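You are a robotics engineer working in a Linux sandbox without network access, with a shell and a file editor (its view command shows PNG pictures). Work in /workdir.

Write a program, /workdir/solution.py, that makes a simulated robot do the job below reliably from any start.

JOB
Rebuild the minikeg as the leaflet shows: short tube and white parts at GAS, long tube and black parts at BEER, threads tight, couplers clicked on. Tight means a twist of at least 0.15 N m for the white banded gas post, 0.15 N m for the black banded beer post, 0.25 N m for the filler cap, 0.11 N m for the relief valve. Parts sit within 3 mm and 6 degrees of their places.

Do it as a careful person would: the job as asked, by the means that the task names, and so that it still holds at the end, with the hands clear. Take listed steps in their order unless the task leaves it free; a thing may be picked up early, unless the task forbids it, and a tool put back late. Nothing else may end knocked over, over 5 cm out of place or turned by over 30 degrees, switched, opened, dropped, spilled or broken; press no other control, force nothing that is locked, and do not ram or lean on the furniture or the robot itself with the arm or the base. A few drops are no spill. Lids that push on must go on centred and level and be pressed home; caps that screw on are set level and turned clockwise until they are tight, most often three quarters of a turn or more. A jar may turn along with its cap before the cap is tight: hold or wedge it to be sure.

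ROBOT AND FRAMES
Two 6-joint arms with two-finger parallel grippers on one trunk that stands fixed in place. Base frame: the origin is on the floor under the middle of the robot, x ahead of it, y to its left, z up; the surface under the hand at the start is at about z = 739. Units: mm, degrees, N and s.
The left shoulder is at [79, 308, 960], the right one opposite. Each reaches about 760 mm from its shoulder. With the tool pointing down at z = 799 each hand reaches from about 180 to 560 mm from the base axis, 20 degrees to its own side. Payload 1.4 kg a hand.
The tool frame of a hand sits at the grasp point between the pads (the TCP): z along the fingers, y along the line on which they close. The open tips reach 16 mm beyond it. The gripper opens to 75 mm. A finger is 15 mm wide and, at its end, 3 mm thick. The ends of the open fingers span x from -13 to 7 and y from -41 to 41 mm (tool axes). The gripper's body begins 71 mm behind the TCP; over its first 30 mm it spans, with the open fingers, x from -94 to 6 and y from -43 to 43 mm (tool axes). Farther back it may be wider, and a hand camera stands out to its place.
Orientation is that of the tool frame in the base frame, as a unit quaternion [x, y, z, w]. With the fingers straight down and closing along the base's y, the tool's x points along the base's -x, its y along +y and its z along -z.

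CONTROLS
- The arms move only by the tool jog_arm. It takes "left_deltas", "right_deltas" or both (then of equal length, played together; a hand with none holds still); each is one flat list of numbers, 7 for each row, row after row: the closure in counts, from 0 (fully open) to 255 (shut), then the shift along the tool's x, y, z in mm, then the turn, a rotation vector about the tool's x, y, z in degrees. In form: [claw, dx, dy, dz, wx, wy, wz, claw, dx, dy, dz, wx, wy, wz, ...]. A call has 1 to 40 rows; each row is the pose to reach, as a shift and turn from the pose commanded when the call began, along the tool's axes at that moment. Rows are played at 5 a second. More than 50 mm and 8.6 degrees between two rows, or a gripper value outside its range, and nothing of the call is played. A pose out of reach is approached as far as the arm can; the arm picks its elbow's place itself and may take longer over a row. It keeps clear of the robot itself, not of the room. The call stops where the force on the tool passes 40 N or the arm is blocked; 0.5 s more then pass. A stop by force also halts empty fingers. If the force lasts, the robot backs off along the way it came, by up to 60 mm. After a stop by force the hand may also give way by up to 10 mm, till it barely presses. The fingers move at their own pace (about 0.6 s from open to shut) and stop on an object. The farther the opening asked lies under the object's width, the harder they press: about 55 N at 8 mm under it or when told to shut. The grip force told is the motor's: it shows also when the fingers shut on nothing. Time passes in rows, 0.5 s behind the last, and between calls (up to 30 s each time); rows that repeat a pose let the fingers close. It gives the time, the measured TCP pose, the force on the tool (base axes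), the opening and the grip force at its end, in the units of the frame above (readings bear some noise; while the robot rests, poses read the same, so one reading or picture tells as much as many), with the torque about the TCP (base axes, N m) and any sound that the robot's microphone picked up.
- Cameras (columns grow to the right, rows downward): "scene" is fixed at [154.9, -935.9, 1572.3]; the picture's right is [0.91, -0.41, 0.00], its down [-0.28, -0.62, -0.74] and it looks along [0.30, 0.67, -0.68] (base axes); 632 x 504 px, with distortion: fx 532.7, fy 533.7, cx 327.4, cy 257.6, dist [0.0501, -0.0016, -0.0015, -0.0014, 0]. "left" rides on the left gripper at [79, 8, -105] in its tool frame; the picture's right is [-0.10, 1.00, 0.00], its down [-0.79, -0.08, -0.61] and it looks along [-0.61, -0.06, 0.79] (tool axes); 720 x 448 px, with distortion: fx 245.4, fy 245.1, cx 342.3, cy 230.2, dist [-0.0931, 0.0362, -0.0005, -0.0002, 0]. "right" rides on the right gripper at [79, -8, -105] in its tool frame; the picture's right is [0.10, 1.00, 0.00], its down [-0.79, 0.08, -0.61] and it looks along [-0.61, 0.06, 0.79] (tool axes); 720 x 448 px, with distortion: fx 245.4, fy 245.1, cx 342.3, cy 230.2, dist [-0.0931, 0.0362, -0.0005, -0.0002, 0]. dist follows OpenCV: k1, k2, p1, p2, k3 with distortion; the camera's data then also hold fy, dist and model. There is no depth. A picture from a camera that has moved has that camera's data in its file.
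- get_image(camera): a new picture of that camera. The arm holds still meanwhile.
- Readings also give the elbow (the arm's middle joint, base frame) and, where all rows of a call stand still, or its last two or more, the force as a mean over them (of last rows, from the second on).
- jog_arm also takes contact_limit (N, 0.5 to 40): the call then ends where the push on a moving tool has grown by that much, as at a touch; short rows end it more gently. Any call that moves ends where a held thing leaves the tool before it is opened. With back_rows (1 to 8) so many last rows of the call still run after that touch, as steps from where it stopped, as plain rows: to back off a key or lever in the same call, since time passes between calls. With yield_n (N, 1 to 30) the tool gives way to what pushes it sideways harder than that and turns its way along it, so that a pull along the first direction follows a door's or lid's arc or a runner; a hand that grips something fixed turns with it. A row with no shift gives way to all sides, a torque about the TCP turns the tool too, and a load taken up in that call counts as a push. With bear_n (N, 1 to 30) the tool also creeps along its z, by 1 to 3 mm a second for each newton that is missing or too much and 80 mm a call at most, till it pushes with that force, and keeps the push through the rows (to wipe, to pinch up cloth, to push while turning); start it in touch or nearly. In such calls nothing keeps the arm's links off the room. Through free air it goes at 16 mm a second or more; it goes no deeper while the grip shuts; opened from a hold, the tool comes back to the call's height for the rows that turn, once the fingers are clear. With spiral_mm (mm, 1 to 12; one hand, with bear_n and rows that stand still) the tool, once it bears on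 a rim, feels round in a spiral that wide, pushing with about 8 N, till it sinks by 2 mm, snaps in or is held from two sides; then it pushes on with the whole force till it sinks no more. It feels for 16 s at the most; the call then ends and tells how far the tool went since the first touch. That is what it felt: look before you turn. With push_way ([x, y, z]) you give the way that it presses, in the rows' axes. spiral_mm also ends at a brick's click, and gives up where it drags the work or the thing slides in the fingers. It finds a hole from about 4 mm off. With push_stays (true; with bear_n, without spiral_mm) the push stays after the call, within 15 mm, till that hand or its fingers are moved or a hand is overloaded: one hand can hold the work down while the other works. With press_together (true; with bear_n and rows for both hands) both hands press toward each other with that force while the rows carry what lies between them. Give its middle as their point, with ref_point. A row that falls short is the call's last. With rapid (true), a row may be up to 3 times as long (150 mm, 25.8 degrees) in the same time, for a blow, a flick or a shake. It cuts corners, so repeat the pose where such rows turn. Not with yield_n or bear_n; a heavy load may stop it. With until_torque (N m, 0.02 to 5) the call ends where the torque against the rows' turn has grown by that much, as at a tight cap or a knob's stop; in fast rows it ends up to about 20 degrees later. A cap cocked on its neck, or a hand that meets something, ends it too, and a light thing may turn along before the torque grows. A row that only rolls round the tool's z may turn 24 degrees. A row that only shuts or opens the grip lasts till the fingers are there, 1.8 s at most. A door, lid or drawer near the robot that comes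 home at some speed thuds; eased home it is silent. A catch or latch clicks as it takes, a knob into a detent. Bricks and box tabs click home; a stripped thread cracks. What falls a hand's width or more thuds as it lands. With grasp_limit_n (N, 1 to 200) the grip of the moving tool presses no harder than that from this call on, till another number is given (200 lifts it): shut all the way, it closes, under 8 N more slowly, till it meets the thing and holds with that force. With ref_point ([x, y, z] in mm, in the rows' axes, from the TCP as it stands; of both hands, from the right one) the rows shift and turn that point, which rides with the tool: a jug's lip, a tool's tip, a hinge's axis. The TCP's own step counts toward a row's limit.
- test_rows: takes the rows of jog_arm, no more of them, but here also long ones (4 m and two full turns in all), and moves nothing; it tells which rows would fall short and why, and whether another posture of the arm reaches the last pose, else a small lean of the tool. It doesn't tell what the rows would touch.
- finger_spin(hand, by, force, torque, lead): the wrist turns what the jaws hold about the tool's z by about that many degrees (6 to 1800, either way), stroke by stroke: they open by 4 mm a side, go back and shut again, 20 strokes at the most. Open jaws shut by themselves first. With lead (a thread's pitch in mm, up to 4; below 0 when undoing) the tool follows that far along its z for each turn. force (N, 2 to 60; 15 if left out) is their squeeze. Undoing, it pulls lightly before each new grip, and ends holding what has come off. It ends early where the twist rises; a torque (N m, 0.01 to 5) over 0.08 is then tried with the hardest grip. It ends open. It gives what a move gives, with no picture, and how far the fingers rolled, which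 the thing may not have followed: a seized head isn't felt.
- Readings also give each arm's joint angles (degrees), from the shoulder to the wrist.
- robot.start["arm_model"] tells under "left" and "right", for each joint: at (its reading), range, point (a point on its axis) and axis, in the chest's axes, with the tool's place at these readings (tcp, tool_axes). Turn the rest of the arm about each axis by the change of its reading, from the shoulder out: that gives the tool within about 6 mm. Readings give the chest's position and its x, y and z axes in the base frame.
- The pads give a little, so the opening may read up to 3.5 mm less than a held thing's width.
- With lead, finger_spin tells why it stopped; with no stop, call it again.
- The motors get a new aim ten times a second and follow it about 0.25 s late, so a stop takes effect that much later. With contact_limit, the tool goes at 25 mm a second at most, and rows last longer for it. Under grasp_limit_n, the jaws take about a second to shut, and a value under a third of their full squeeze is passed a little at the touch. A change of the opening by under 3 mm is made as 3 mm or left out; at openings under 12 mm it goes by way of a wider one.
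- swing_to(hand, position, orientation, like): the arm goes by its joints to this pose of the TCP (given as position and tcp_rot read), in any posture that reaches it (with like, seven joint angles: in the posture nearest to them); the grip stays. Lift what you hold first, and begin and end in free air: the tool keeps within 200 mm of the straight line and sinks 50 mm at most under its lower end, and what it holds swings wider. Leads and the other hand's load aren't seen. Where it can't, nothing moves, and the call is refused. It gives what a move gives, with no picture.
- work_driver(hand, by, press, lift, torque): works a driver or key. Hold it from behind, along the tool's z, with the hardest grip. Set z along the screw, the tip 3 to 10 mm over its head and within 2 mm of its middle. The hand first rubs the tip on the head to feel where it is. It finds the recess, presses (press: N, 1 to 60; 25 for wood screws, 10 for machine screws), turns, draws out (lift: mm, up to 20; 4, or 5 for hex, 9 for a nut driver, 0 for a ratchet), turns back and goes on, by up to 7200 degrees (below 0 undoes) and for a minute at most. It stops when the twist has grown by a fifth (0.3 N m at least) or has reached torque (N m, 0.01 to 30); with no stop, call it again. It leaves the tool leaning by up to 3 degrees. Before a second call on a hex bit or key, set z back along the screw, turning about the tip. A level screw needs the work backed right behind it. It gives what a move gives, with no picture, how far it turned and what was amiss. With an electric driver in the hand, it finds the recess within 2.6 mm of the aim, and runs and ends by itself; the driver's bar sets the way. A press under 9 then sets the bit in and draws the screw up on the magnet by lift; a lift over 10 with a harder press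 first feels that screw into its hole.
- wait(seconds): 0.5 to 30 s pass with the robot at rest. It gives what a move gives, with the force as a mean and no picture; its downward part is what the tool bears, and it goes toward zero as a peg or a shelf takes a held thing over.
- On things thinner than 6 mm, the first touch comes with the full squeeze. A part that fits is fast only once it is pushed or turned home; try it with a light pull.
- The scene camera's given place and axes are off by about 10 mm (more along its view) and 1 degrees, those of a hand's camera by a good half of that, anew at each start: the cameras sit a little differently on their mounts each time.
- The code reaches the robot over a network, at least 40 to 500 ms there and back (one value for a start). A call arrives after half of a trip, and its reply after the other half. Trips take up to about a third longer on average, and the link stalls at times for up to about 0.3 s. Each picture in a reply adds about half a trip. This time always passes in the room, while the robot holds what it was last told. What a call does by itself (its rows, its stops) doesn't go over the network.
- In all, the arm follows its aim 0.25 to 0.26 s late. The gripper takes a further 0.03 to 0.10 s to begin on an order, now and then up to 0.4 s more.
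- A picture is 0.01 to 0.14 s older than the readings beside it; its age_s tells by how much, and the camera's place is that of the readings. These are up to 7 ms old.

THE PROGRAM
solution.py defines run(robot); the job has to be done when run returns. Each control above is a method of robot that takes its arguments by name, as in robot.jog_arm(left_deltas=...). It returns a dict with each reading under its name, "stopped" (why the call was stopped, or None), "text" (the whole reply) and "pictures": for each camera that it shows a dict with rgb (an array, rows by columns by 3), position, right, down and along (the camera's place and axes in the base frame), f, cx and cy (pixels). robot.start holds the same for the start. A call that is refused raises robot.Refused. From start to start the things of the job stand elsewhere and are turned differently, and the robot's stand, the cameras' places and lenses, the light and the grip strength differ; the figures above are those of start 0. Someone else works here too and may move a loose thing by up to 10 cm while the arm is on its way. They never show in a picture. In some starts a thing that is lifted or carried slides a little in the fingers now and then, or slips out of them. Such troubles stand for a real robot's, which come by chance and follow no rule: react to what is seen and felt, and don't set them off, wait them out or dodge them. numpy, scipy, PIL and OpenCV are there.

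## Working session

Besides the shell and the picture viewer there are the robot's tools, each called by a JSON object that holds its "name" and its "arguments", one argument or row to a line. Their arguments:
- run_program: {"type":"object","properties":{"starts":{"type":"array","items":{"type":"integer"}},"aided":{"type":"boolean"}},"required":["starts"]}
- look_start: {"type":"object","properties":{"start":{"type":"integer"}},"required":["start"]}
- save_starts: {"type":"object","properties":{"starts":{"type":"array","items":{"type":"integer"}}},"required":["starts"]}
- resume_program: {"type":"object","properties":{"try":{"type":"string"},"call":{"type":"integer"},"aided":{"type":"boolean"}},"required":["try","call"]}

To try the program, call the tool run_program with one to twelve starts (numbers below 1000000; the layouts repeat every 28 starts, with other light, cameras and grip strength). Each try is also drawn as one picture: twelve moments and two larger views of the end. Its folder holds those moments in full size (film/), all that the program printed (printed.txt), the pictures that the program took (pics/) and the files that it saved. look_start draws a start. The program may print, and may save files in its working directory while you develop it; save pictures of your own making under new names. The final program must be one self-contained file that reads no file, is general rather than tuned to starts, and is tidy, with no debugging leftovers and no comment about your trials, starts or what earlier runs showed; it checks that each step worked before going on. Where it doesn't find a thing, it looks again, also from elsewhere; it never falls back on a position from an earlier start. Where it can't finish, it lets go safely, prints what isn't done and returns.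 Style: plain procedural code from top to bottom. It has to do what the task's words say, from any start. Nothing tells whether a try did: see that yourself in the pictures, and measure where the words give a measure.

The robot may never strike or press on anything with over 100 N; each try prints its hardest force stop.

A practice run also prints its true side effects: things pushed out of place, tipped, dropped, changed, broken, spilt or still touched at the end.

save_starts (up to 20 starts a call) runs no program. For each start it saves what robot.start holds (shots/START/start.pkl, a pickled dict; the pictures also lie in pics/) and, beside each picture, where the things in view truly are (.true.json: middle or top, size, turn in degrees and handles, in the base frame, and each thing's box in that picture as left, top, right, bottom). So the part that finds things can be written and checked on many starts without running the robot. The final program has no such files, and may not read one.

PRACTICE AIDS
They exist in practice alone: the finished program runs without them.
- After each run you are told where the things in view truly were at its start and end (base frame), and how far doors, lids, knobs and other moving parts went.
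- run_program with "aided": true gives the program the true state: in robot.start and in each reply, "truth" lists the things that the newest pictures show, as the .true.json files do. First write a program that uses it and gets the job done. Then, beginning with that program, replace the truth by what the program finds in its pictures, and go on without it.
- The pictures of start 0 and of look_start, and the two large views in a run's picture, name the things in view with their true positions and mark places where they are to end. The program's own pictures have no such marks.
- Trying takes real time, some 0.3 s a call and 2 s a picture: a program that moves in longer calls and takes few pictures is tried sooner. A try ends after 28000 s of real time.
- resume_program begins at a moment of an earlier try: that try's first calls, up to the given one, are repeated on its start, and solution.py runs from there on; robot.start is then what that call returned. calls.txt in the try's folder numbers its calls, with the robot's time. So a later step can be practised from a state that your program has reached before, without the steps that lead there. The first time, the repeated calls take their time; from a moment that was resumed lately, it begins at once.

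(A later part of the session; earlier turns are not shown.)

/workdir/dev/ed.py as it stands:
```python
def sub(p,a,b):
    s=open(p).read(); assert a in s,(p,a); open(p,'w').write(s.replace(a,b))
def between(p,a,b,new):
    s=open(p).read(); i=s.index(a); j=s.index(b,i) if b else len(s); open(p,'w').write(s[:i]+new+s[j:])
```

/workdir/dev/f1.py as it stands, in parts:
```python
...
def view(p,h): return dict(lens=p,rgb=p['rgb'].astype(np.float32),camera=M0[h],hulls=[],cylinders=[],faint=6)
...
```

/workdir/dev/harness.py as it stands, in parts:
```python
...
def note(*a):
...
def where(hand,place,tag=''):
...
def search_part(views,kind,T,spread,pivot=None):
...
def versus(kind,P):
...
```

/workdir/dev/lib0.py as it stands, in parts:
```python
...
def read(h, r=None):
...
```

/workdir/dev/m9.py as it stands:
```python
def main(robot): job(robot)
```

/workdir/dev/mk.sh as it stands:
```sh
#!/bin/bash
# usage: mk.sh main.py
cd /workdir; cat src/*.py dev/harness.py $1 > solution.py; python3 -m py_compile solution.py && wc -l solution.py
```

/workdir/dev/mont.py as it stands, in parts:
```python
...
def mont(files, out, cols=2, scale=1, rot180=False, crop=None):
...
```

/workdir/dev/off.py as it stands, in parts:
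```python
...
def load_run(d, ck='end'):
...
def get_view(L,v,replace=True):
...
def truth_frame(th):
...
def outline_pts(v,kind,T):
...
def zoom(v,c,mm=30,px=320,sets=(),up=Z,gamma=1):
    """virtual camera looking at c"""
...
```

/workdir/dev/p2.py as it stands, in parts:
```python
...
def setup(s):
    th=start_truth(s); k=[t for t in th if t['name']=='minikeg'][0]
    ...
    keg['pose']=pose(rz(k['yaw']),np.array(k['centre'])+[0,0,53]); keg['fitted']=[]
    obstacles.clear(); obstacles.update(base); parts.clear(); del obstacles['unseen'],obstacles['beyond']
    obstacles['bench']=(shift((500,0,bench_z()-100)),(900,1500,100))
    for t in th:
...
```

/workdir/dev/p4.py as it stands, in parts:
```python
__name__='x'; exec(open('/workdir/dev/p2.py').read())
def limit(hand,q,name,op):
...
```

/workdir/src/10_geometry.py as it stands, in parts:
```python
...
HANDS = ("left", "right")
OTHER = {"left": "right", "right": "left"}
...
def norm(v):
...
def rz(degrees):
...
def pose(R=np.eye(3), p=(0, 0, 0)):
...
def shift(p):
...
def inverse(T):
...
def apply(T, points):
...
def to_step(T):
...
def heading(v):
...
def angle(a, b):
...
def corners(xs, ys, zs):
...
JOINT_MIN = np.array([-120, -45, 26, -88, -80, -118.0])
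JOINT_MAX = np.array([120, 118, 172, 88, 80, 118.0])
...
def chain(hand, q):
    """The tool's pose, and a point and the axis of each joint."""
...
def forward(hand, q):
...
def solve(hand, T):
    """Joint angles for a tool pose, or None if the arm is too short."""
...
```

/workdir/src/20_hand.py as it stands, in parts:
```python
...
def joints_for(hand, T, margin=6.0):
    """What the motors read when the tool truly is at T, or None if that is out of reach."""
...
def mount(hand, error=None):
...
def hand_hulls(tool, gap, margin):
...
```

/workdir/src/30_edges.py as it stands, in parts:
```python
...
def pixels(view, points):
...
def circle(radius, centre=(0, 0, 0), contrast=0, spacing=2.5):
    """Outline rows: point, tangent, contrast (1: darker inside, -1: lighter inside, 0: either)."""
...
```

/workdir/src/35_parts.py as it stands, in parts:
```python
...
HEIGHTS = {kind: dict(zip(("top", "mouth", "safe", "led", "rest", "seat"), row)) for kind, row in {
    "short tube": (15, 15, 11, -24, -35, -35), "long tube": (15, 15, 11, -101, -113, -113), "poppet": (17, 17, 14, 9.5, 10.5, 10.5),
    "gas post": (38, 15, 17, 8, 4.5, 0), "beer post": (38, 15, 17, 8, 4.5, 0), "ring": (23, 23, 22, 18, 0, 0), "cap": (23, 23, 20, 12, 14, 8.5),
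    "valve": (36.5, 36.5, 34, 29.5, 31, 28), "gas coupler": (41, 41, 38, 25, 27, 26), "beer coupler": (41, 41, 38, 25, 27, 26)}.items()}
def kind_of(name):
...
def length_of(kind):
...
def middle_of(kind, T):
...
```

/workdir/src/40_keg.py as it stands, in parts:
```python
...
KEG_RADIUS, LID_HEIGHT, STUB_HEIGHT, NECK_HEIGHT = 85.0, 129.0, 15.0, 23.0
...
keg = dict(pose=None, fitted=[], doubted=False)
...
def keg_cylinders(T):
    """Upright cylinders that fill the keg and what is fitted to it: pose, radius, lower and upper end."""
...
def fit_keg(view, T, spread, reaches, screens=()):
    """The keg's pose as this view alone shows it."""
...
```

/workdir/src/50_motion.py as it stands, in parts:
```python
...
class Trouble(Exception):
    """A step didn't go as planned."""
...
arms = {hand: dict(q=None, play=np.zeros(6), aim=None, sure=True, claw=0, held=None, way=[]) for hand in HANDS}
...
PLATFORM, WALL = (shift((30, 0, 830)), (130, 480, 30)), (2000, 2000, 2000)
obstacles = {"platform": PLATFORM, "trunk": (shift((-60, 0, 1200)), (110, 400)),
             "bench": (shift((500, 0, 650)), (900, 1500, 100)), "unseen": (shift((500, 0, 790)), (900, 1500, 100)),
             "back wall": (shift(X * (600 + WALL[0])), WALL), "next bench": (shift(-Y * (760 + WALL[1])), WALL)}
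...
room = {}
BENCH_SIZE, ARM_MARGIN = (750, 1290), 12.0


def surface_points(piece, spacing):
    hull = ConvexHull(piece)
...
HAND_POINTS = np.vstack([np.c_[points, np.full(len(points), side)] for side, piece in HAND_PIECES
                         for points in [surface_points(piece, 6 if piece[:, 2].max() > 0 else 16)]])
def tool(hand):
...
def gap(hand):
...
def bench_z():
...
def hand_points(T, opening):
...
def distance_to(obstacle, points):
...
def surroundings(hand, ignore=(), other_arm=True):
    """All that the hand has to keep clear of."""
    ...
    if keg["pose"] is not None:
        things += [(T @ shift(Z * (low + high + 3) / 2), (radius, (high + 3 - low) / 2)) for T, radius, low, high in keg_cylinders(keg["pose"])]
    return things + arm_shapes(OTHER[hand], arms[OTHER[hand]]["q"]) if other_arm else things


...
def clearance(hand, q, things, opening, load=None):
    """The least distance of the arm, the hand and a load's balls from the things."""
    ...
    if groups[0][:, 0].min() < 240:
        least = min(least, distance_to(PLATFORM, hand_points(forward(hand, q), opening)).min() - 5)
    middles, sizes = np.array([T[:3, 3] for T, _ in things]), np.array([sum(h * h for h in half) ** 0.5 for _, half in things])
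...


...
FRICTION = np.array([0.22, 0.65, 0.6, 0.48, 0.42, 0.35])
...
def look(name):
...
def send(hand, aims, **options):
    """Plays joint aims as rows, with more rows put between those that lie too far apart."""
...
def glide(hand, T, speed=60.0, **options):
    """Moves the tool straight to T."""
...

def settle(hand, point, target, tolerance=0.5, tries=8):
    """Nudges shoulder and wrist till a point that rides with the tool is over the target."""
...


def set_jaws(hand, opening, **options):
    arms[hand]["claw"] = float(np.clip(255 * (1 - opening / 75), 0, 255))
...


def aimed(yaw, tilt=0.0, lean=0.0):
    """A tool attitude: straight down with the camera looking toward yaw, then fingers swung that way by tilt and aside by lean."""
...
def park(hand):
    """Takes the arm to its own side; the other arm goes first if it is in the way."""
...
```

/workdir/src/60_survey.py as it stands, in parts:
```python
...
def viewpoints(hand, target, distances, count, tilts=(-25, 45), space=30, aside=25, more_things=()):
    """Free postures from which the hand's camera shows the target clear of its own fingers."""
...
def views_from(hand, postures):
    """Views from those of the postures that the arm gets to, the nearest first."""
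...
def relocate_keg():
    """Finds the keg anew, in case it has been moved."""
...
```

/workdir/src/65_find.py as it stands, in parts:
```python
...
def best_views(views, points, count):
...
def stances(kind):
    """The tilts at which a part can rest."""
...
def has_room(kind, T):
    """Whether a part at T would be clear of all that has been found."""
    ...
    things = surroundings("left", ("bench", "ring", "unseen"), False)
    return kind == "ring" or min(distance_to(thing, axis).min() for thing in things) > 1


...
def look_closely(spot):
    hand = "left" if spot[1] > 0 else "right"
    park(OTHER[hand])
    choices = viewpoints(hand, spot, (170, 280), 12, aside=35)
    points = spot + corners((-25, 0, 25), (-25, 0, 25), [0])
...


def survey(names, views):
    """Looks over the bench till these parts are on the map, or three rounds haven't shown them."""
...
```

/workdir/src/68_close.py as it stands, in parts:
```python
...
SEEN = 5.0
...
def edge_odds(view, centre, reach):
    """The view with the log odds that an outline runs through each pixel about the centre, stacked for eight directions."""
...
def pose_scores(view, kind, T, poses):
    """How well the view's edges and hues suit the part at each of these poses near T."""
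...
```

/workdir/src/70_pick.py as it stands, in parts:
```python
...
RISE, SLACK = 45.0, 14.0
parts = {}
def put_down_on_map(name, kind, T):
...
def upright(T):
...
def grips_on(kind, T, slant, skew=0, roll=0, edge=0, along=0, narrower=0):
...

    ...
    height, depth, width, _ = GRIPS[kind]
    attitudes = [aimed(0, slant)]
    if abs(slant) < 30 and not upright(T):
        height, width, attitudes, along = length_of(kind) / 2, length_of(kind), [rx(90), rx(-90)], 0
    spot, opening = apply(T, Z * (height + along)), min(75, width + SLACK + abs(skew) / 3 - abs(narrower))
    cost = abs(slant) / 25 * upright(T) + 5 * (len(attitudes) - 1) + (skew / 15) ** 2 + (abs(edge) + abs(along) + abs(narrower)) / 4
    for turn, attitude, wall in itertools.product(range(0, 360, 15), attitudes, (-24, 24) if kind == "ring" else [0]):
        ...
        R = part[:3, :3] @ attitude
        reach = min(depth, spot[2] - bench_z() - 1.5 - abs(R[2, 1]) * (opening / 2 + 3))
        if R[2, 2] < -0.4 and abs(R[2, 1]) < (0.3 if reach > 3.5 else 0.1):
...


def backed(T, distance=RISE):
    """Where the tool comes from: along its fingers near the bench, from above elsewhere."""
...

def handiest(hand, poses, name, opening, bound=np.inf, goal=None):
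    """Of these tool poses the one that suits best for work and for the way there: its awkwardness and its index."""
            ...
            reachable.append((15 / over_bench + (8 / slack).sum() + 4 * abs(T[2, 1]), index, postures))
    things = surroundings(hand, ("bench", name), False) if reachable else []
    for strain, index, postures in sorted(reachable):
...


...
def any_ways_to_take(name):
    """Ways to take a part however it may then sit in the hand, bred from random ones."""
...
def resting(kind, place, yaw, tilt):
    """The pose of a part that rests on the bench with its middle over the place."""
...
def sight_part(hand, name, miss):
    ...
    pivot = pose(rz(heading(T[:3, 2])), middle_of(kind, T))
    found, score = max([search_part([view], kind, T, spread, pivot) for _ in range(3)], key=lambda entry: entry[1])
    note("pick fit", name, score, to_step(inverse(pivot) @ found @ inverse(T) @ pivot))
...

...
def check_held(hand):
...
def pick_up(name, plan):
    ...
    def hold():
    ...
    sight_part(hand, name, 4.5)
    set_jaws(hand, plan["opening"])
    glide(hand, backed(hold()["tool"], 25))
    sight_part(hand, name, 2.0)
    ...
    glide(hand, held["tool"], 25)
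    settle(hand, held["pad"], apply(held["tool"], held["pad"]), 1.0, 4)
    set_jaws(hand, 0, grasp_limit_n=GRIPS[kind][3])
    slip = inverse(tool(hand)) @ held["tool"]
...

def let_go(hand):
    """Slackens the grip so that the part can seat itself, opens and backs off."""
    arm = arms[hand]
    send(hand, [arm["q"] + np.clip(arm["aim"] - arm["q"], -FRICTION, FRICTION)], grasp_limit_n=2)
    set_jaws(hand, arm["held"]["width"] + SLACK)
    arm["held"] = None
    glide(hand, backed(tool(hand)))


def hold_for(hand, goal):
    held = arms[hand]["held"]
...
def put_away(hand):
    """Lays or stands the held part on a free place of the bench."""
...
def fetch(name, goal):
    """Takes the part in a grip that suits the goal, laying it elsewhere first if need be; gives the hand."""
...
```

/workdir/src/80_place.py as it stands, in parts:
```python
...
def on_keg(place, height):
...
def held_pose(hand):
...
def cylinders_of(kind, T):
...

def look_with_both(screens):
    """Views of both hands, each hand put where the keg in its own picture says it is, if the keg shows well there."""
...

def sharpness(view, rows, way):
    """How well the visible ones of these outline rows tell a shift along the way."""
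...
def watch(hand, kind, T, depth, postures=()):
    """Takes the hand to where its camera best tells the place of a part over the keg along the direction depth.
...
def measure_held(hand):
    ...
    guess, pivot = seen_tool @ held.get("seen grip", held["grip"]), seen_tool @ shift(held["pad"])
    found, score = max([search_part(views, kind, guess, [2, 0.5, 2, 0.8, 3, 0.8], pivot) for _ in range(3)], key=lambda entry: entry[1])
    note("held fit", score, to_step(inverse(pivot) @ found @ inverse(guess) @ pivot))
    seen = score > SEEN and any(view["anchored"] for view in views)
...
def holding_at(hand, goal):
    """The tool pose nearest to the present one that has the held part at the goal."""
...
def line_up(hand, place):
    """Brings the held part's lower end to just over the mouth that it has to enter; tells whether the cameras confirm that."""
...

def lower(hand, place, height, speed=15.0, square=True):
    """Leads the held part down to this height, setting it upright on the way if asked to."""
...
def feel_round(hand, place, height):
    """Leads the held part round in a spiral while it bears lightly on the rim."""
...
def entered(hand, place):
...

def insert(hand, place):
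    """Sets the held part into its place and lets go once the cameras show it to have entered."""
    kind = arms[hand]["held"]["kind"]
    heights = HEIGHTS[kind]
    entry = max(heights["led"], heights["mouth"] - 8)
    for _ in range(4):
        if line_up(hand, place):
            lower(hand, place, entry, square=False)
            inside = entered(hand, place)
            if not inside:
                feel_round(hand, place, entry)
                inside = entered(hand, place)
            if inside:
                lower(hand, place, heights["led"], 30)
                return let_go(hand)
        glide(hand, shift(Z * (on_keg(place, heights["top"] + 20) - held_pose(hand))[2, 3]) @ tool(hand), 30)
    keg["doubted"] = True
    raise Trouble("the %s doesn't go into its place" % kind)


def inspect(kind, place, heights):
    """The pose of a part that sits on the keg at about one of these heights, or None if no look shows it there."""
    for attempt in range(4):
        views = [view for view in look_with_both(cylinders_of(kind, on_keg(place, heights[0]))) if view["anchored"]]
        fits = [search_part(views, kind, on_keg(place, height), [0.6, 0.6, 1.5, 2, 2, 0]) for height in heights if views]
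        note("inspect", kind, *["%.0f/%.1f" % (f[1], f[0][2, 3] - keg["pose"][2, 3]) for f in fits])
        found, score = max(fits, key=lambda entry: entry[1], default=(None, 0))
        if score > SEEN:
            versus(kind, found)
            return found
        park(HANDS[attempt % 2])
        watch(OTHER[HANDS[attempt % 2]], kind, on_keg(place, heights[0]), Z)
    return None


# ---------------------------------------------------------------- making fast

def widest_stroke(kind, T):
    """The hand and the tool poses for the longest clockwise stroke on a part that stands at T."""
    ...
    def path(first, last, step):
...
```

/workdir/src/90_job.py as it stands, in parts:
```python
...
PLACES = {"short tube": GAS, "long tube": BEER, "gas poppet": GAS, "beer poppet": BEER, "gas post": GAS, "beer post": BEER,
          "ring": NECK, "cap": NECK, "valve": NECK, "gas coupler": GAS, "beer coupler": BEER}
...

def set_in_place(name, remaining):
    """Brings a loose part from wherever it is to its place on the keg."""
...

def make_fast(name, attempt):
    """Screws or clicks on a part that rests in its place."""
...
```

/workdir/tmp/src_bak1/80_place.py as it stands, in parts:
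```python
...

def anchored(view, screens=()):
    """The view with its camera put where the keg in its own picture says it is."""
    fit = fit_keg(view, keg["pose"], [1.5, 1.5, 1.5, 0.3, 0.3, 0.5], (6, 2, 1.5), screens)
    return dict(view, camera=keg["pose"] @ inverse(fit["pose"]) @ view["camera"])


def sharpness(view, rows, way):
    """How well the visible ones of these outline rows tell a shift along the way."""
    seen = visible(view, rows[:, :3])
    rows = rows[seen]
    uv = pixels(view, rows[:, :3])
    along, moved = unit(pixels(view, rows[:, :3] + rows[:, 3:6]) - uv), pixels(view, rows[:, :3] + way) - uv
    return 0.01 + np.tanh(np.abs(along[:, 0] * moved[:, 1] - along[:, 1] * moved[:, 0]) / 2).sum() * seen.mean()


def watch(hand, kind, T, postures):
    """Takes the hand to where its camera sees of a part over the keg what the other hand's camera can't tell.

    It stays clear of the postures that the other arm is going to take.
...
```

```bash
cd /workdir && rm -rf tmp/src_bak3 && cp -r src tmp/src_bak3 && cat > tmp/e.py <<'E'
import sys; sys.path.insert(0,'dev')
from ed import *
P='src/70_pick.py'; Q='src/80_place.py'; M='src/50_motion.py'; J='src/90_job.py'; F='src/65_find.py'
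# heights
sub('src/35_parts.py','"short tube": (15, 15, 11, -24, -35, -35), "long tube": (15, 15, 11, -101, -113, -113), "poppet": (17, 17, 14, 9.5, 10.5, 10.5),',
 '"short tube": (15, 15, 11, -35, -35, -35), "long tube": (15, 15, 11, -113, -113, -113), "poppet": (17, 17, 13.5, 7.5, 9.5, 9.5),')
# lying tubes
sub(P,'''    attitudes = [aimed(0, slant)]
    if abs(slant) < 30 and not upright(T):''','''    attitudes = [aimed(0, slant)]
    if "tube" in kind and not upright(T):
        height, width = length_of(kind) - (17 if slant < 0 else 24), 7.6
    if abs(slant) < 30 and not upright(T):''')
between(P,'def handiest(','    things = surroundings(hand, ("bench", name), False) if reachable','''def descent(kind, T):
    """How far a tool at T, which holds the part at the mouth of its place, can lead it down."""
    way = HEIGHTS[kind]["mouth"] - HEIGHTS[kind]["led"]
    return min(way, hand_points(T, 0)[:, 2].min() - keg["pose"][2, 3] - STUB_HEIGHT - 5) if "tube" in kind else way


def handiest(hand, poses, name, opening, bound=np.inf, goal=None):
    """Of these tool poses the one that suits best for work and for the way there: its awkwardness and its index."""
    heights, reachable, best = HEIGHTS[kind_of(name)], [], (bound, None)
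    fitting = goal is not None and goal[2, 3] > keg["pose"][2, 3]
    for index, T in enumerate(poses):
        if joints_for(hand, T) is None:
            continue
        lifts = (min(0, 5 - descent(kind_of(name), T)), heights["top"] - heights["mouth"] + 30) if fitting else ()
        postures = [joints_for(hand, place) for place in [T, backed(T, RISE / 2), backed(T)] + [shift(Z * lift) @ T for lift in lifts]]
        over_bench = hand_points(T, opening)[HAND_POINTS[:, 2] < -30, 2].min() - bench_z()
        if over_bench > 6 and all(q is not None for q in postures):
            slack = np.minimum(np.min(postures, 0) - JOINT_MIN, JOINT_MAX - np.max(postures, 0))
            reachable.append((15 / over_bench + (8 / slack).sum() + 4 * abs(T[2, 1]), index, postures))
''')
between(P,'def let_go(','def hold_for(','''def let_go(hand):
    set_jaws(hand, arms[hand]["held"]["width"] + SLACK)
    arms[hand]["held"] = None
    glide(hand, backed(tool(hand)))


''')
sub(P,'''    set_jaws(hand, plan["opening"])
    glide(hand, backed(hold()["tool"], 25))''','''    if handiest(hand, [hold()["tool"]], name, plan["opening"], awkwardness + 15)[1] is None:
        raise Trouble("the %s doesn't lie as it seemed to" % name)
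    set_jaws(hand, plan["opening"])
    glide(hand, backed(hold()["tool"], 25))''')
sub(P,'''    park(OTHER[hand])
    space = clearance(hand, joints_for(hand, backed(plan''','''    awkwardness = handiest(hand, [plan["tool"]], name, plan["opening"])[0]
    park(OTHER[hand])
    space = clearance(hand, joints_for(hand, backed(plan''')
sub(P,'''    settle(hand, held["pad"], apply(held["tool"], held["pad"]), 1.0, 4)
''','''    miss = settle(hand, held["pad"], apply(held["tool"], held["pad"]), 1.0, 6, 0.7)
    note("pick miss", miss)
    if miss > 3.5:
        glide(hand, backed(held["tool"]))
        raise Trouble("the fingers don't get to the %s" % name)
''')
# settle
between(M,'def settle(','def set_jaws(','''def settle(hand, point, target, tolerance=0.5, tries=8, vertical=0.3):
    """Nudges shoulder and wrist till a point that rides with the tool is at the target; gives the miss, in which height counts less."""
    arm, used, weights = arms[hand], [1, 3, 4], np.array([1, 1, vertical])
    for attempt in range(tries + 1):
        here = apply(tool(hand), point)
        miss = (target - here) * weights
        if attempt == tries or norm(miss) < tolerance * (1 + 0.1 * attempt):
            return norm(miss)
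        _, points, axes = chain(hand, arm["q"])
        J = (np.radians(np.cross(axes, here - points)) * weights).T[:, used]
        change = np.zeros(6)
        change[used] = np.linalg.solve(J.T @ J + np.diag([1.5, 0.2, 0.2]), J.T @ miss)
        lead = arm["aim"] - arm["q"]
        ahead = np.sign(change) * np.maximum(np.sign(change) * lead, 0.55 * FRICTION)
        aim = arm["q"] + np.where(np.abs(change) > 0.06, ahead + 0.8 * change, 0.7 * lead)
        send(hand, [aim, aim])


''')
sub(M,'''        least = min(least, distance_to(PLATFORM, hand_points(forward(hand, q), opening)).min() - 5)''',
'''        allowed = distance_to(PLATFORM, hand_points(forward(hand, q), opening)).min() - PLATFORM_GUARD
        least = min(least, allowed, 4 * allowed)''')
sub(M,'''BENCH_SIZE, ARM_MARGIN = (750, 1290), 12.0
''','''BENCH_SIZE, ARM_MARGIN = (750, 1290), 12.0
# The robot itself keeps its hands this far from the platform.
PLATFORM_GUARD = 9.0
''')
# insert
between(Q,'def insert(','def inspect(','''def insert(hand, place):
    """Sets the held part into its place and lets go once the cameras show it to have entered."""
    kind = arms[hand]["held"]["kind"]
    heights = HEIGHTS[kind]
    entry = max(heights["led"], heights["mouth"] - 9.5)
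    for _ in range(4):
        if line_up(hand, place):
            led = heights["mouth"] - descent(kind, holding_at(hand, on_keg(place, heights["mouth"])))
            lower(hand, place, entry)
            inside = entered(hand, place)
            if not inside:
                feel_round(hand, place, entry)
                inside = entered(hand, place)
            if inside:
                if (held_pose(hand) - on_keg(place, max(led, heights["rest"])))[2, 3] > 2:
                    lower(hand, place, led, 30, square="tube" in kind)
                check_held(hand)
                return let_go(hand)
        glide(hand, shift(Z * (on_keg(place, heights["top"] + 20) - held_pose(hand))[2, 3]) @ tool(hand), 30)
    keg["doubted"] = True
    raise Trouble("the %s doesn't go into its place" % kind)


''')
sub(Q,'def lower(hand, place, height, speed=15.0, square=True):','def lower(hand, place, height, speed=15.0, square=False):')
sub(Q,'''    found, score = max([search_part(views, kind, guess, [2, 0.5, 2, 0.8, 3, 0.8], pivot) for _ in range(3)], key=lambda entry: entry[1])
''','''    spreads = [[2, 0.5, 2, 0.8, 3, 0.8]] * 3 + [[4, 1, 4, 1.5, 12, 1.5]] * 3
    fits = [search_part(views, kind, guess, spread, pivot) for spread in spreads]
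    found, score = fits[np.argmax([score - 0.8 * spread[4] for (_, score), spread in zip(fits, spreads)])]
''')
sub(Q,'''    for attempt in range(4):
        views = [view for view in look_with_both(cylinders_of(kind, on_keg(place, heights[0])))''','''    for attempt in range(looks):
        if attempt:
            park(HANDS[attempt % 2])
            watch(OTHER[HANDS[attempt % 2]], kind, on_keg(place, heights[0]), Z)
        views = [view for view in look_with_both(cylinders_of(kind, on_keg(place, heights[0])))''')
sub(Q,'''        if score > SEEN:
            versus(kind, found)
            return found
        park(HANDS[attempt % 2])
        watch(OTHER[HANDS[attempt % 2]], kind, on_keg(place, heights[0]), Z)
''','''        if score > 4 * SEEN:
            versus(kind, found)
            return found
''')
sub(Q,'def inspect(kind, place, heights):','def inspect(kind, place, heights, looks=4):')
E
python3 tmp/e.py; grep -h "inspect" runs/03[345]*/notes.txt | sed -E 's/^ *[0-9]+ +[0-9.]+ inspect //' | sort | awk '{k=$1" "$2; if($2 ~ /\//){k=$1; a[k]=a[k]" "$2"|"$3} else a[k]=a[k]" "$3"|"$4} END{for(k in a) print k":"a[k]}'
```

```text
gas post: 0.52/251/-0.5|0.52/250/0.4 0.55/493/4.4|0.40/493/10.6 0.63/472/4.3|0.47/458/12.2 0.66/227/-1.9|0.65/237/-1.4 101/4.6|102/4.5 109/3.8|109/3.8 111/4.4|111/4.4 47/0.0|46/0.6 60/-0.3|60/-0.2 60/0.1|60/0.5 71/-0.1|70/0.1 76/0.1|76/0.4 78/4.0|79/4.1 79/0.1|80/0.4 81/4.3|78/4.3 83/3.9|84/3.9
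beer post: 0.44/504/3.8|0.42/503/14.6 0.56/468/7.7|0.56/468/7.9 0.57/251/-0.4|0.57/252/-0.0 0.58/249/-0.4|0.58/248/-0.2 102/7.3|103/7.3 103/7.4|103/7.4 108/4.1|108/4.1 52/-0.4|52/-0.5 52/4.5|52/4.6 53/-0.2|53/-0.0 59/-0.0|58/0.4 59/-0.3|59/-0.2 61/-0.2|60/-0.1 99/7.3|100/7.4
poppet: -12/6.9|-13/20.1 -14/10.3|-12/15.9 -16/9.2|-18/9.6 -2/6.8|-17/20.5 -20/9.7|-27/15.4 -23/11.1|-26/18.7 -24/9.0|-30/16.8 -25/10.1|-21/12.9 -4/5.5|-37/19.6 -8/9.6|-7/21.2 -9/4.2|-23/17.4 -9/8.3|-16/16.5 0.47/165/8.0|0.41/233/12.5 0.59/189/9.9|0.40/245/17.1 0.59/192/9.5|0.56/225/11.5 0.65/200/9.4|0.39/246/17.1 0.66/196/9.0|0.48/234/15.1 0.67/200/9.5|0.43/250/18.6 101/9.3|101/9.2 104/9.6|105/9.5 119/8.8|118/8.8 133/9.2|133/9.1 65/9.0|70/8.6 75/9.5|75/9.5 76/9.2|76/9.2 77/9.3|76/9.1 79/9.2|79/9.1 82/9.7|82/9.7 9/22.8|9/22.7 90/9.5|91/9.5 91/9.0|91/9.0 94/9.3|94/9.3 98/9.9|99/10.0
cap: 0.56/232/8.6|0.57/232/8.9 0.60/444/13.8|0.40/444/17.9 0.64/423/13.6|0.36/422/18.1 0.69/234/8.9|0.68/233/9.2 117/13.7|117/13.7 117/13.8|117/13.7 118/14.0|119/14.0 126/14.0|126/14.0 129/12.8|129/12.9 44/8.5|44/8.5 52/8.1|55/8.2 70/8.4|69/8.4 73/8.9|73/9.1 75/8.6|75/8.8
short tube: 0.60/132/-36.1|0.25/207/17.0 0.68/132/-36.2|0.29/223/13.8 0.76/127/-36.2|0.25/220/16.3 10/-36.1|-31/15.4 11/-36.3|-38/15.7 11/-36.5|-30/15.2 13/-36.2|-38/16.4 15/-36.7|-33/15.8 16/-36.2|-28/16.3 17/-36.1|-35/16.5 21/-36.2|-35/15.9 21/-36.5|-34/15.1 8/-36.0|-37/11.5 9/-36.0|-30/14.8
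ring: 0.71/194/-0.6|0.37/377/20.7 0.72/211/0.3|0.39/342/17.9 226/-1.0|105/7.3 244/-1.1|121/8.0 256/-0.1|101/13.1 267/0.0|108/12.8 278/-0.2|108/7.7
long tube: -1/-114.1|-15/15.5 0.63/129/-114.0|0.26/250/12.9 0.64/127/-114.0|0.24/240/18.8 0.75/128/-114.2|0.29/246/14.3 0/-113.0|-10/15.4 11/-114.0|-52/14.3 14/-114.1|-59/14.9 15/-114.4|-46/15.9 15/-114.8|-42/15.1 20/-114.1|-34/14.9 20/-114.3|-44/14.6 22/-114.2|-37/14.9 23/-114.0|-28/14.5 4/-112.7|-53/15.1 4/-114.2|-1/15.0 8/-114.3|-37/15.3
gas coupler: 0.47/506/26.0|0.48/478/38.9 0.48/264/27.3|0.47/264/27.3 46/27.1|48/27.6 47/26.8|48/27.2 54/26.8|56/27.1 58/26.5|59/26.9 76/27.3|76/27.4 77/27.1|72/27.2 78/27.9|-12/37.0 83/27.6|-8/36.8
valve: 0.61/301/31.0|0.52/311/34.9 0.62/158/26.6|0.61/159/26.8 0.65/304/31.1|0.54/315/34.5 117/29.6|119/27.8 120/29.2|122/27.9 148/27.5|147/27.7 156/27.4|157/27.3 171/27.7|171/27.9 172/27.2|172/27.2 317/30.9|317/30.9 329/31.1|329/31.2
beer coupler: 0.49/498/27.2|0.40/487/39.0 0.53/267/27.1|0.52/270/27.2 49/26.3|50/26.7 49/26.7|-1/36.0 65/26.1|65/26.5 66/26.7|67/27.1 73/27.2|-10/42.6 75/25.9|75/26.1 82/27.0|67/27.8 96/27.3|16/38.1
```

```bash
cd /workdir && cat > tmp/e.py <<'E'
import sys; sys.path.insert(0,'dev')
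from ed import *
P='src/70_pick.py'; Q='src/80_place.py'; M='src/50_motion.py'; J='src/90_job.py'; F='src/65_find.py'; C='src/68_close.py'
open(C,'a').write('''
def likeliest(fits):
    return max(fits, key=lambda entry: entry[1], default=(None, 0))

''')
sub(P,'max([search_part([view], kind, T, spread, pivot) for _ in range(3)], key=lambda entry: entry[1])','likeliest(search_part([view], kind, T, spread, pivot) for _ in range(3))')
between(Q,'    spreads = [[2, 0.5','    note("held fit"','''    found, score = likeliest(search_part(views, kind, guess, [2, 0.5, 2, 0.8, 3, 0.8], pivot) for _ in range(3))
    if score < 4 * SEEN:
        swung = likeliest(search_part(views, kind, guess, [4, 1, 4, 1.5, 12, 1.5], pivot) for _ in range(3))
        found, score = swung if swung[1] > max(score, SEEN) + 2 * SEEN else (found, score)
''')
sub(Q,'max(fits, key=lambda entry: entry[1], default=(None, 0))','likeliest(fits)')
between(Q,'def look_with_both(','def sharpness(','''def anchored(view, screens=()):
    """The view with its hand put where the keg in the picture says it is, if the keg shows well there."""
    fit = fit_keg(view, keg["pose"], [1.5, 1.5, 1.5, 0.3, 0.3, 0.5], (6, 2, 1.5), screens)
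    if fit["match"] < 0.6:
        fit = max(fit, fit_keg(view, keg["pose"], [3, 3, 3, 0.5, 0.5, 1], (16, 6, 2, 1.5), screens), key=lambda fit: fit["match"])
    note("  anchor", view["name"], fit["match"], fit["points"], to_step(inverse(keg["pose"]) @ fit["pose"]))
    good = fit["match"] > 0.5 and fit["points"] > 50
    camera = keg["pose"] @ inverse(fit["pose"]) @ view["camera"] if good else view["camera"]
    return dict(view, anchored=good, camera=camera, tool=camera @ inverse(mount(view["name"])))


def look_with_both(screens):
    views = [anchored(look(hand), screens) for hand in HANDS]
    hulls = [hand_hulls(view["tool"], gap(view["name"]), 0.5) for view in views]
    return [dict(view, hulls=own[:-2] + other) for view, own, other in zip(views, hulls, hulls[::-1])]


''')
sub(Q,'''

# ---------------------------------------------------------------- making fast''','''

def search_lid(views, kind):
    """The likeliest pose for a part that has fallen onto the lid, and its score."""
    centre, steps = keg["pose"][:3, 3], np.arange(-KEG_RADIUS, KEG_RADIUS, 2.0)
    moves = np.array([shift(offset) for offset in corners(steps, steps, [0]) if norm(offset) < KEG_RADIUS - 3])
    judged, guesses = [dict(edge_odds(view, centre, KEG_RADIUS + 25), cylinders=[], hulls=[]) for view in views], []
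    for tilt in stances(kind):
        for yaw in range(0, 360, 10 if tilt else 360):
            T = shift(Z * LID_HEIGHT) @ resting(kind, centre, yaw, tilt)
            scores = sum(pose_scores(view, kind, T, moves @ T) for view in judged)
            free = (k for k in np.argsort(-scores)[:200] if has_room(kind, moves[k] @ T))
            guesses += [(moves[k] @ T, scores[k]) for k in itertools.islice(free, 1)]
    fits = [search_part(views, kind, T, [2, 2, 2, 0, 12, 6], pose(rz(heading(T[:3, 2])), middle_of(kind, T)))
            for T, _ in sorted(guesses, key=lambda guess: -guess[1])[:10]]
    return likeliest(fit for fit in fits if has_room(kind, fit[0]))


def find_on_lid(name):
    """Puts the part on the map if it lies on the keg."""
    views = []
    for hand in HANDS:
        park(OTHER[hand])
        views += [anchored(view) for view in views_from(hand, viewpoints(hand, keg["pose"][:3, 3], (170, 230), 3, (-25, 20)))]
    T, score = search_lid(views, kind_of(name))
    note("LID", name, len(views), score)
    if score > 2 * SEEN * len(views):
        put_down_on_map(name, kind_of(name), T)
        versus(kind_of(name), T)


# ---------------------------------------------------------------- making fast''')
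sub(P,'''        reach = min(depth, spot[2] - bench_z() - 1.5''','''        reach = min(depth, spot[2] - floor - 1.5''')
sub(P,'''    cost = abs(slant) / 25 * upright(T) + 5''','''    floor = keg["pose"][2, 3] if spot[2] > keg["pose"][2, 3] and norm((spot - keg["pose"][:3, 3])[:2]) < KEG_RADIUS + 15 else bench_z()
    cost = abs(slant) / 25 * upright(T) + 5''')
sub(M,'''        things += [(T @ shift(Z * (low + high + 3) / 2), (radius, (high + 3 - low) / 2)) for T, radius, low, high in keg_cylinders(keg["pose"])]''',
'''        things += [(T @ shift(Z * ((low + high) / 2 + 3 * np.sign(high))), (radius, (high - low) / 2)) for T, radius, low, high in keg_cylinders(keg["pose"])]''')
sub(F,'''    return kind == "ring" or min(distance_to(thing, axis).min() for thing in things) > 1''',
'''    if kind == "poppet" and "ring" in parts and np.abs(norm((axis - parts["ring"]["pose"][:3, 3])[:, :2]) - 24.5).min() < 5:
        return False
    return kind == "ring" or min(distance_to(thing, axis).min() for thing in things) > 1''')
between(J,'def set_in_place(','def make_fast(','''def locate(name, remaining):
    """Sees to it that the part is on the map, and lays the ring elsewhere if the part may lie inside it."""
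    if keg["doubted"]:
        relocate_keg()
    if name not in parts:
        find_on_lid(name)
    if name not in parts:
        survey(remaining, [])
    if name != "ring" and "ring" in parts:
        spot = middle_of(kind_of(name), parts[name]["pose"]) if name in parts else obstacles["ring"][0][:3, 3]
        for way in any_ways_to_take("ring")[:1] if distance_to(obstacles["ring"], spot[None])[0] < 8 else ():
            pick_up("ring", way)
            put_away(way["hand"])
            survey(remaining, [])
    if name not in parts:
        raise Trouble("the %s isn't to be seen" % name)


def set_in_place(name, remaining):
    """Brings a loose part from wherever it is to its place on the keg."""
    kind, place = kind_of(name), PLACES[name]
    heights, sunk = HEIGHTS[kind], "tube" in kind
    locate(name, remaining)
    hand = fetch(name, on_keg(place, heights["mouth"]))
    insert(hand, place)
    T = inspect(kind, place, [heights["rest"], heights["mouth"]], 1 if sunk else 4)
    if T is None and not sunk:
        raise Trouble("the %s hasn't stayed in its place" % name)
    if T is not None and T[2, 3] > on_keg(place, heights["mouth"] - 2.5)[2, 3]:
        put_down_on_map(name, kind, T)
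        raise Trouble("the %s sits too high" % name)


''')
sub('dev/p2.py',"del obstacles['unseen'],obstacles['beyond']","del obstacles['unseen'],obstacles['back wall']; room['corner']=shift((130,590,bench_z()))")
E
python3 tmp/e.py; tail -8 src/68_close.py; cat > tmp/t.py <<'E'
exec(open('/workdir/dev/off.py').read())
ims=[]
for run in ('035_start9','035_start10','035_start12'):
    L=load_run(run)
    n0=[int(l.split()[0]) for l in open(L['dir']+'/notes.txt') if 'TROUBLE' in l]
    vs=[v for v in L['views'] if n0[0]<v['n']<n0[0]+125 and v['name']!='scene']
    vs=[get_view(L,v) for v in vs]
    c=keg['pose'][:3,3]; vs=best_views(vs,c+corners((-60,60),(-60,60),[5]),6)
    print(run,[int(norm(v['camera'][:3,3]-c)) for v in vs])
    vs=[anchored(v) for v in vs]
    t=time.time(); T,s=search_lid(vs,'poppet'); th=vs[0]['truth']
    print(s,time.time()-t,middle_of('poppet',T),angle(T[:3,2],Z),[(apply(truth_frame(th),t['centre']),t['tilt']) for t in th if 'poppet' in t['name']])
    ims+=[zoom(v,middle_of('poppet',T),40,300,[outline_pts(v,'poppet',T)[::2]]) for v in vs[:3]]
    for k in ('short tube','gas post','valve'): print(k,search_lid(vs,k)[1])
mont(ims,'tmp/a.png',3)
E
python3 tmp/t.py
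```

```text
        scores = sum(pose_scores(view, kind, best, poses) for view in views)
        order = np.argsort(2.5 * np.log1p((steps / (spread + 1e-6)) ** 2).sum(1) - scores)
        steps, best = steps[order[:count // 100]], poses[order[0]]
    return best, sum(pose_scores(view, kind, best, best[None]) for view in views).item()

def likeliest(fits):
    return max(fits, key=lambda entry: entry[1], default=(None, 0))

035_start9 [250, 390, 270, 299, 158, 190]
100.62229695804189 17.990036725997925 [ 419.49 -113.85  873.32] 122.82150059661997 [(array([453.78, 269.8 , 748.78]), 0), (array([ 419.15, -113.97,  874.78]), 119)]
short tube -21.320051209979887
gas post -65.42213115927049
valve -8.479913092677332
035_start10 [178, 188, 209, 331, 168, 148]
96.48692259816733 21.80534029006958 [346.93 -94.98 881.81] 3.1152457542527046 [(array([ 468.64, -130.64,  903.88]), 2), (array([159.72, -70.16, 754.88]), 0)]
short tube -6.091690838465552
gas post -28.0696590028034
valve 75.70317092240415
035_start12 [277, 258, 189, 254, 226]
182.30676784579126 18.23464608192444 [422.3   -6.49 869.95] 87.01648048142165 [(array([584.21,  54.9 , 747.93]), 0), (array([421.54,  -6.37, 869.93]), 90)]
short tube -3.8406170892861304
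gas post -64.22612602136998
valve 111.88808506807581
```

View /workdir/tmp/a.png

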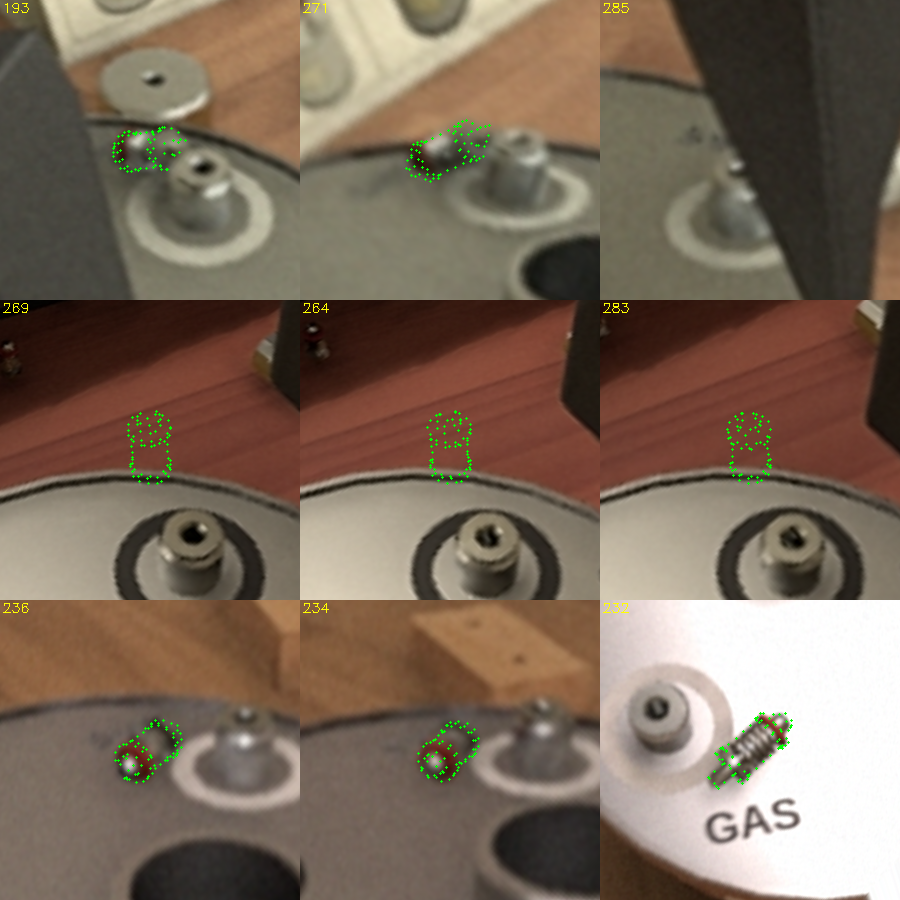

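```bash
cd /workdir && grep -n "TROUBLE\|PLAN" runs/035_start10/notes.txt | cut -c1-150 | head
```

```text
13:  62   94.6 PLAN short tube ('right', array([30,  0]), np.float64(5.9)) ('right', array([30,  0]), np.float64(5.9))
37:  95  176.0 PLAN long tube ('right', array([40,  0]), np.float64(6.2)) ('right', array([40,  0]), np.float64(6.2))
61: 129  239.7 PLAN gas poppet ('right', array([15,  0]), np.float64(4.9)) ('right', array([15,  0]), np.float64(4.9))
83: 160  297.6 TROUBLE the gas poppet sits too high
84: 167  311.8 PLAN gas poppet ('right', array([30,  0]), np.float64(5.8)) ('right', array([30,  0]), np.float64(5.8))
88: 179  334.2 TROUBLE the fingers missed the gas poppet
103: 228  436.1 PLAN gas poppet (None, np.int64(0), inf) ('left', array([-23.,   4.,   2.,   1.,  -5.,   1.]), np.float64(7.9))
107: 247  500.1 PLAN gas poppet ('right', array([-48,  12]), np.float64(7.9)) ('right', array([-48,  12]), np.float64(7.9))
131: 283  561.6 PLAN beer poppet ('right', array([-30,   0]), np.float64(8.3)) ('right', array([-30,   0]), np.float64(8.3))
135: 299  589.4 TROUBLE the fingers missed the beer poppet
```

```bash
cd /workdir && cat > tmp/e.py <<'E'
import sys; sys.path.insert(0,'dev')
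from ed import *
Q='src/80_place.py'; C='src/68_close.py'
sub(C,'.item()\n\ndef likeliest','.item()\n\n\ndef likeliest')
sub(Q,'def search_lid(','''def lid_only(view):
    """The view with all beyond the lid painted in the lid's colour."""
    rim = pixels(view, apply(keg["pose"], circle(KEG_RADIUS)[:, :3]))
    inside = cv2.fillPoly(np.zeros(view["rgb"].shape[:2]), [np.int32(rim)], 1) > 0
    return dict(view, rgb=np.where(inside[..., None], view["rgb"], np.uint8(np.median(view["rgb"][inside], axis=0))))


def search_lid(''')
sub(Q,'views += [anchored(view) for view in views_from','views += [lid_only(anchored(view)) for view in views_from')
sub('tmp/t.py','vs=[anchored(v) for v in vs]','vs=[lid_only(anchored(v)) for v in vs]')
sub('tmp/t.py',"'valve')","'valve','ring','cap','gas coupler')")
E
python3 tmp/e.py; (python3 tmp/t.py | cut -c1-100 > tmp/o1.txt &) ; timeout 550 python3 dev/p2.py "[0,4,10]"; cat tmp/o1.txt
```

```text
0 7s l-48/6 l30/6 r15/5 l30/6 l-62/9 Dl120[60]r-42/7 r0/8 r0/4 r-42/8 r-55/9 Dr-92[60]r-48/7
4 23s l30/5 l15/5 l15/6 l30/6 Dl-87[6]l-55/6 Dl63[3]l-48/6 l0/8 r0/4 Dr-94[17]r-42/7 Dr88[60]r-55/6 r-48/10
10 85s r30/6 r40/6 r15/5 r-30/9 Dl78[16]r-42/8 Dr-15[3]Dl-84[16]l-48/6 r-15/10 r0/4 Dl103[5]r-48/9 Dr97[48]r-42/8 r-48/6
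```

```bash
cd /workdir && sleep 200; cat tmp/o1.txt; dev/mk.sh dev/m9.py; pgrep -fa "tmp/t.py"
```

```text
2334 solution.py
```

```bash
cd /workdir && sleep 100; cat tmp/o1.txt; pgrep -fa "tmp/t.py"
```

```text
035_start9 [250, 390, 270, 299, 158, 190]
100.72258015663408 29.022594213485718 [ 419.5  -113.6   872.74] 121.51391072294788 [(array([453.78, 
short tube -9.473404044485477
gas post -68.03526462397903
valve -41.05902131918525
ring -11.48974531320814
cap -126.57561856951217
gas coupler -73.10560608233445
035_start10 [178, 188, 209, 331, 168, 148]
-9.546075822261162 23.024296522140503 [ 355.98 -105.3   870.72] 87.4204775270699 [(array([ 468.64, -
short tube 22.264753179585067
gas post 9.708595911139845
valve -47.11380174542284
ring -53.36386372697388
cap -231.2048460262848
gas coupler -35.35437517172494
035_start12 [277, 258, 189, 254, 226]
183.84145861720276 19.05827236175537 [422.31  -6.4  870.07] 87.72268154340647 [(array([584.21,  54.9
short tube 0.44959572676899384
gas post -65.46515160247512
valve -38.410164087208884
ring -23.419489883798704
cap -71.69268380116449
gas coupler -55.48758287049343
```

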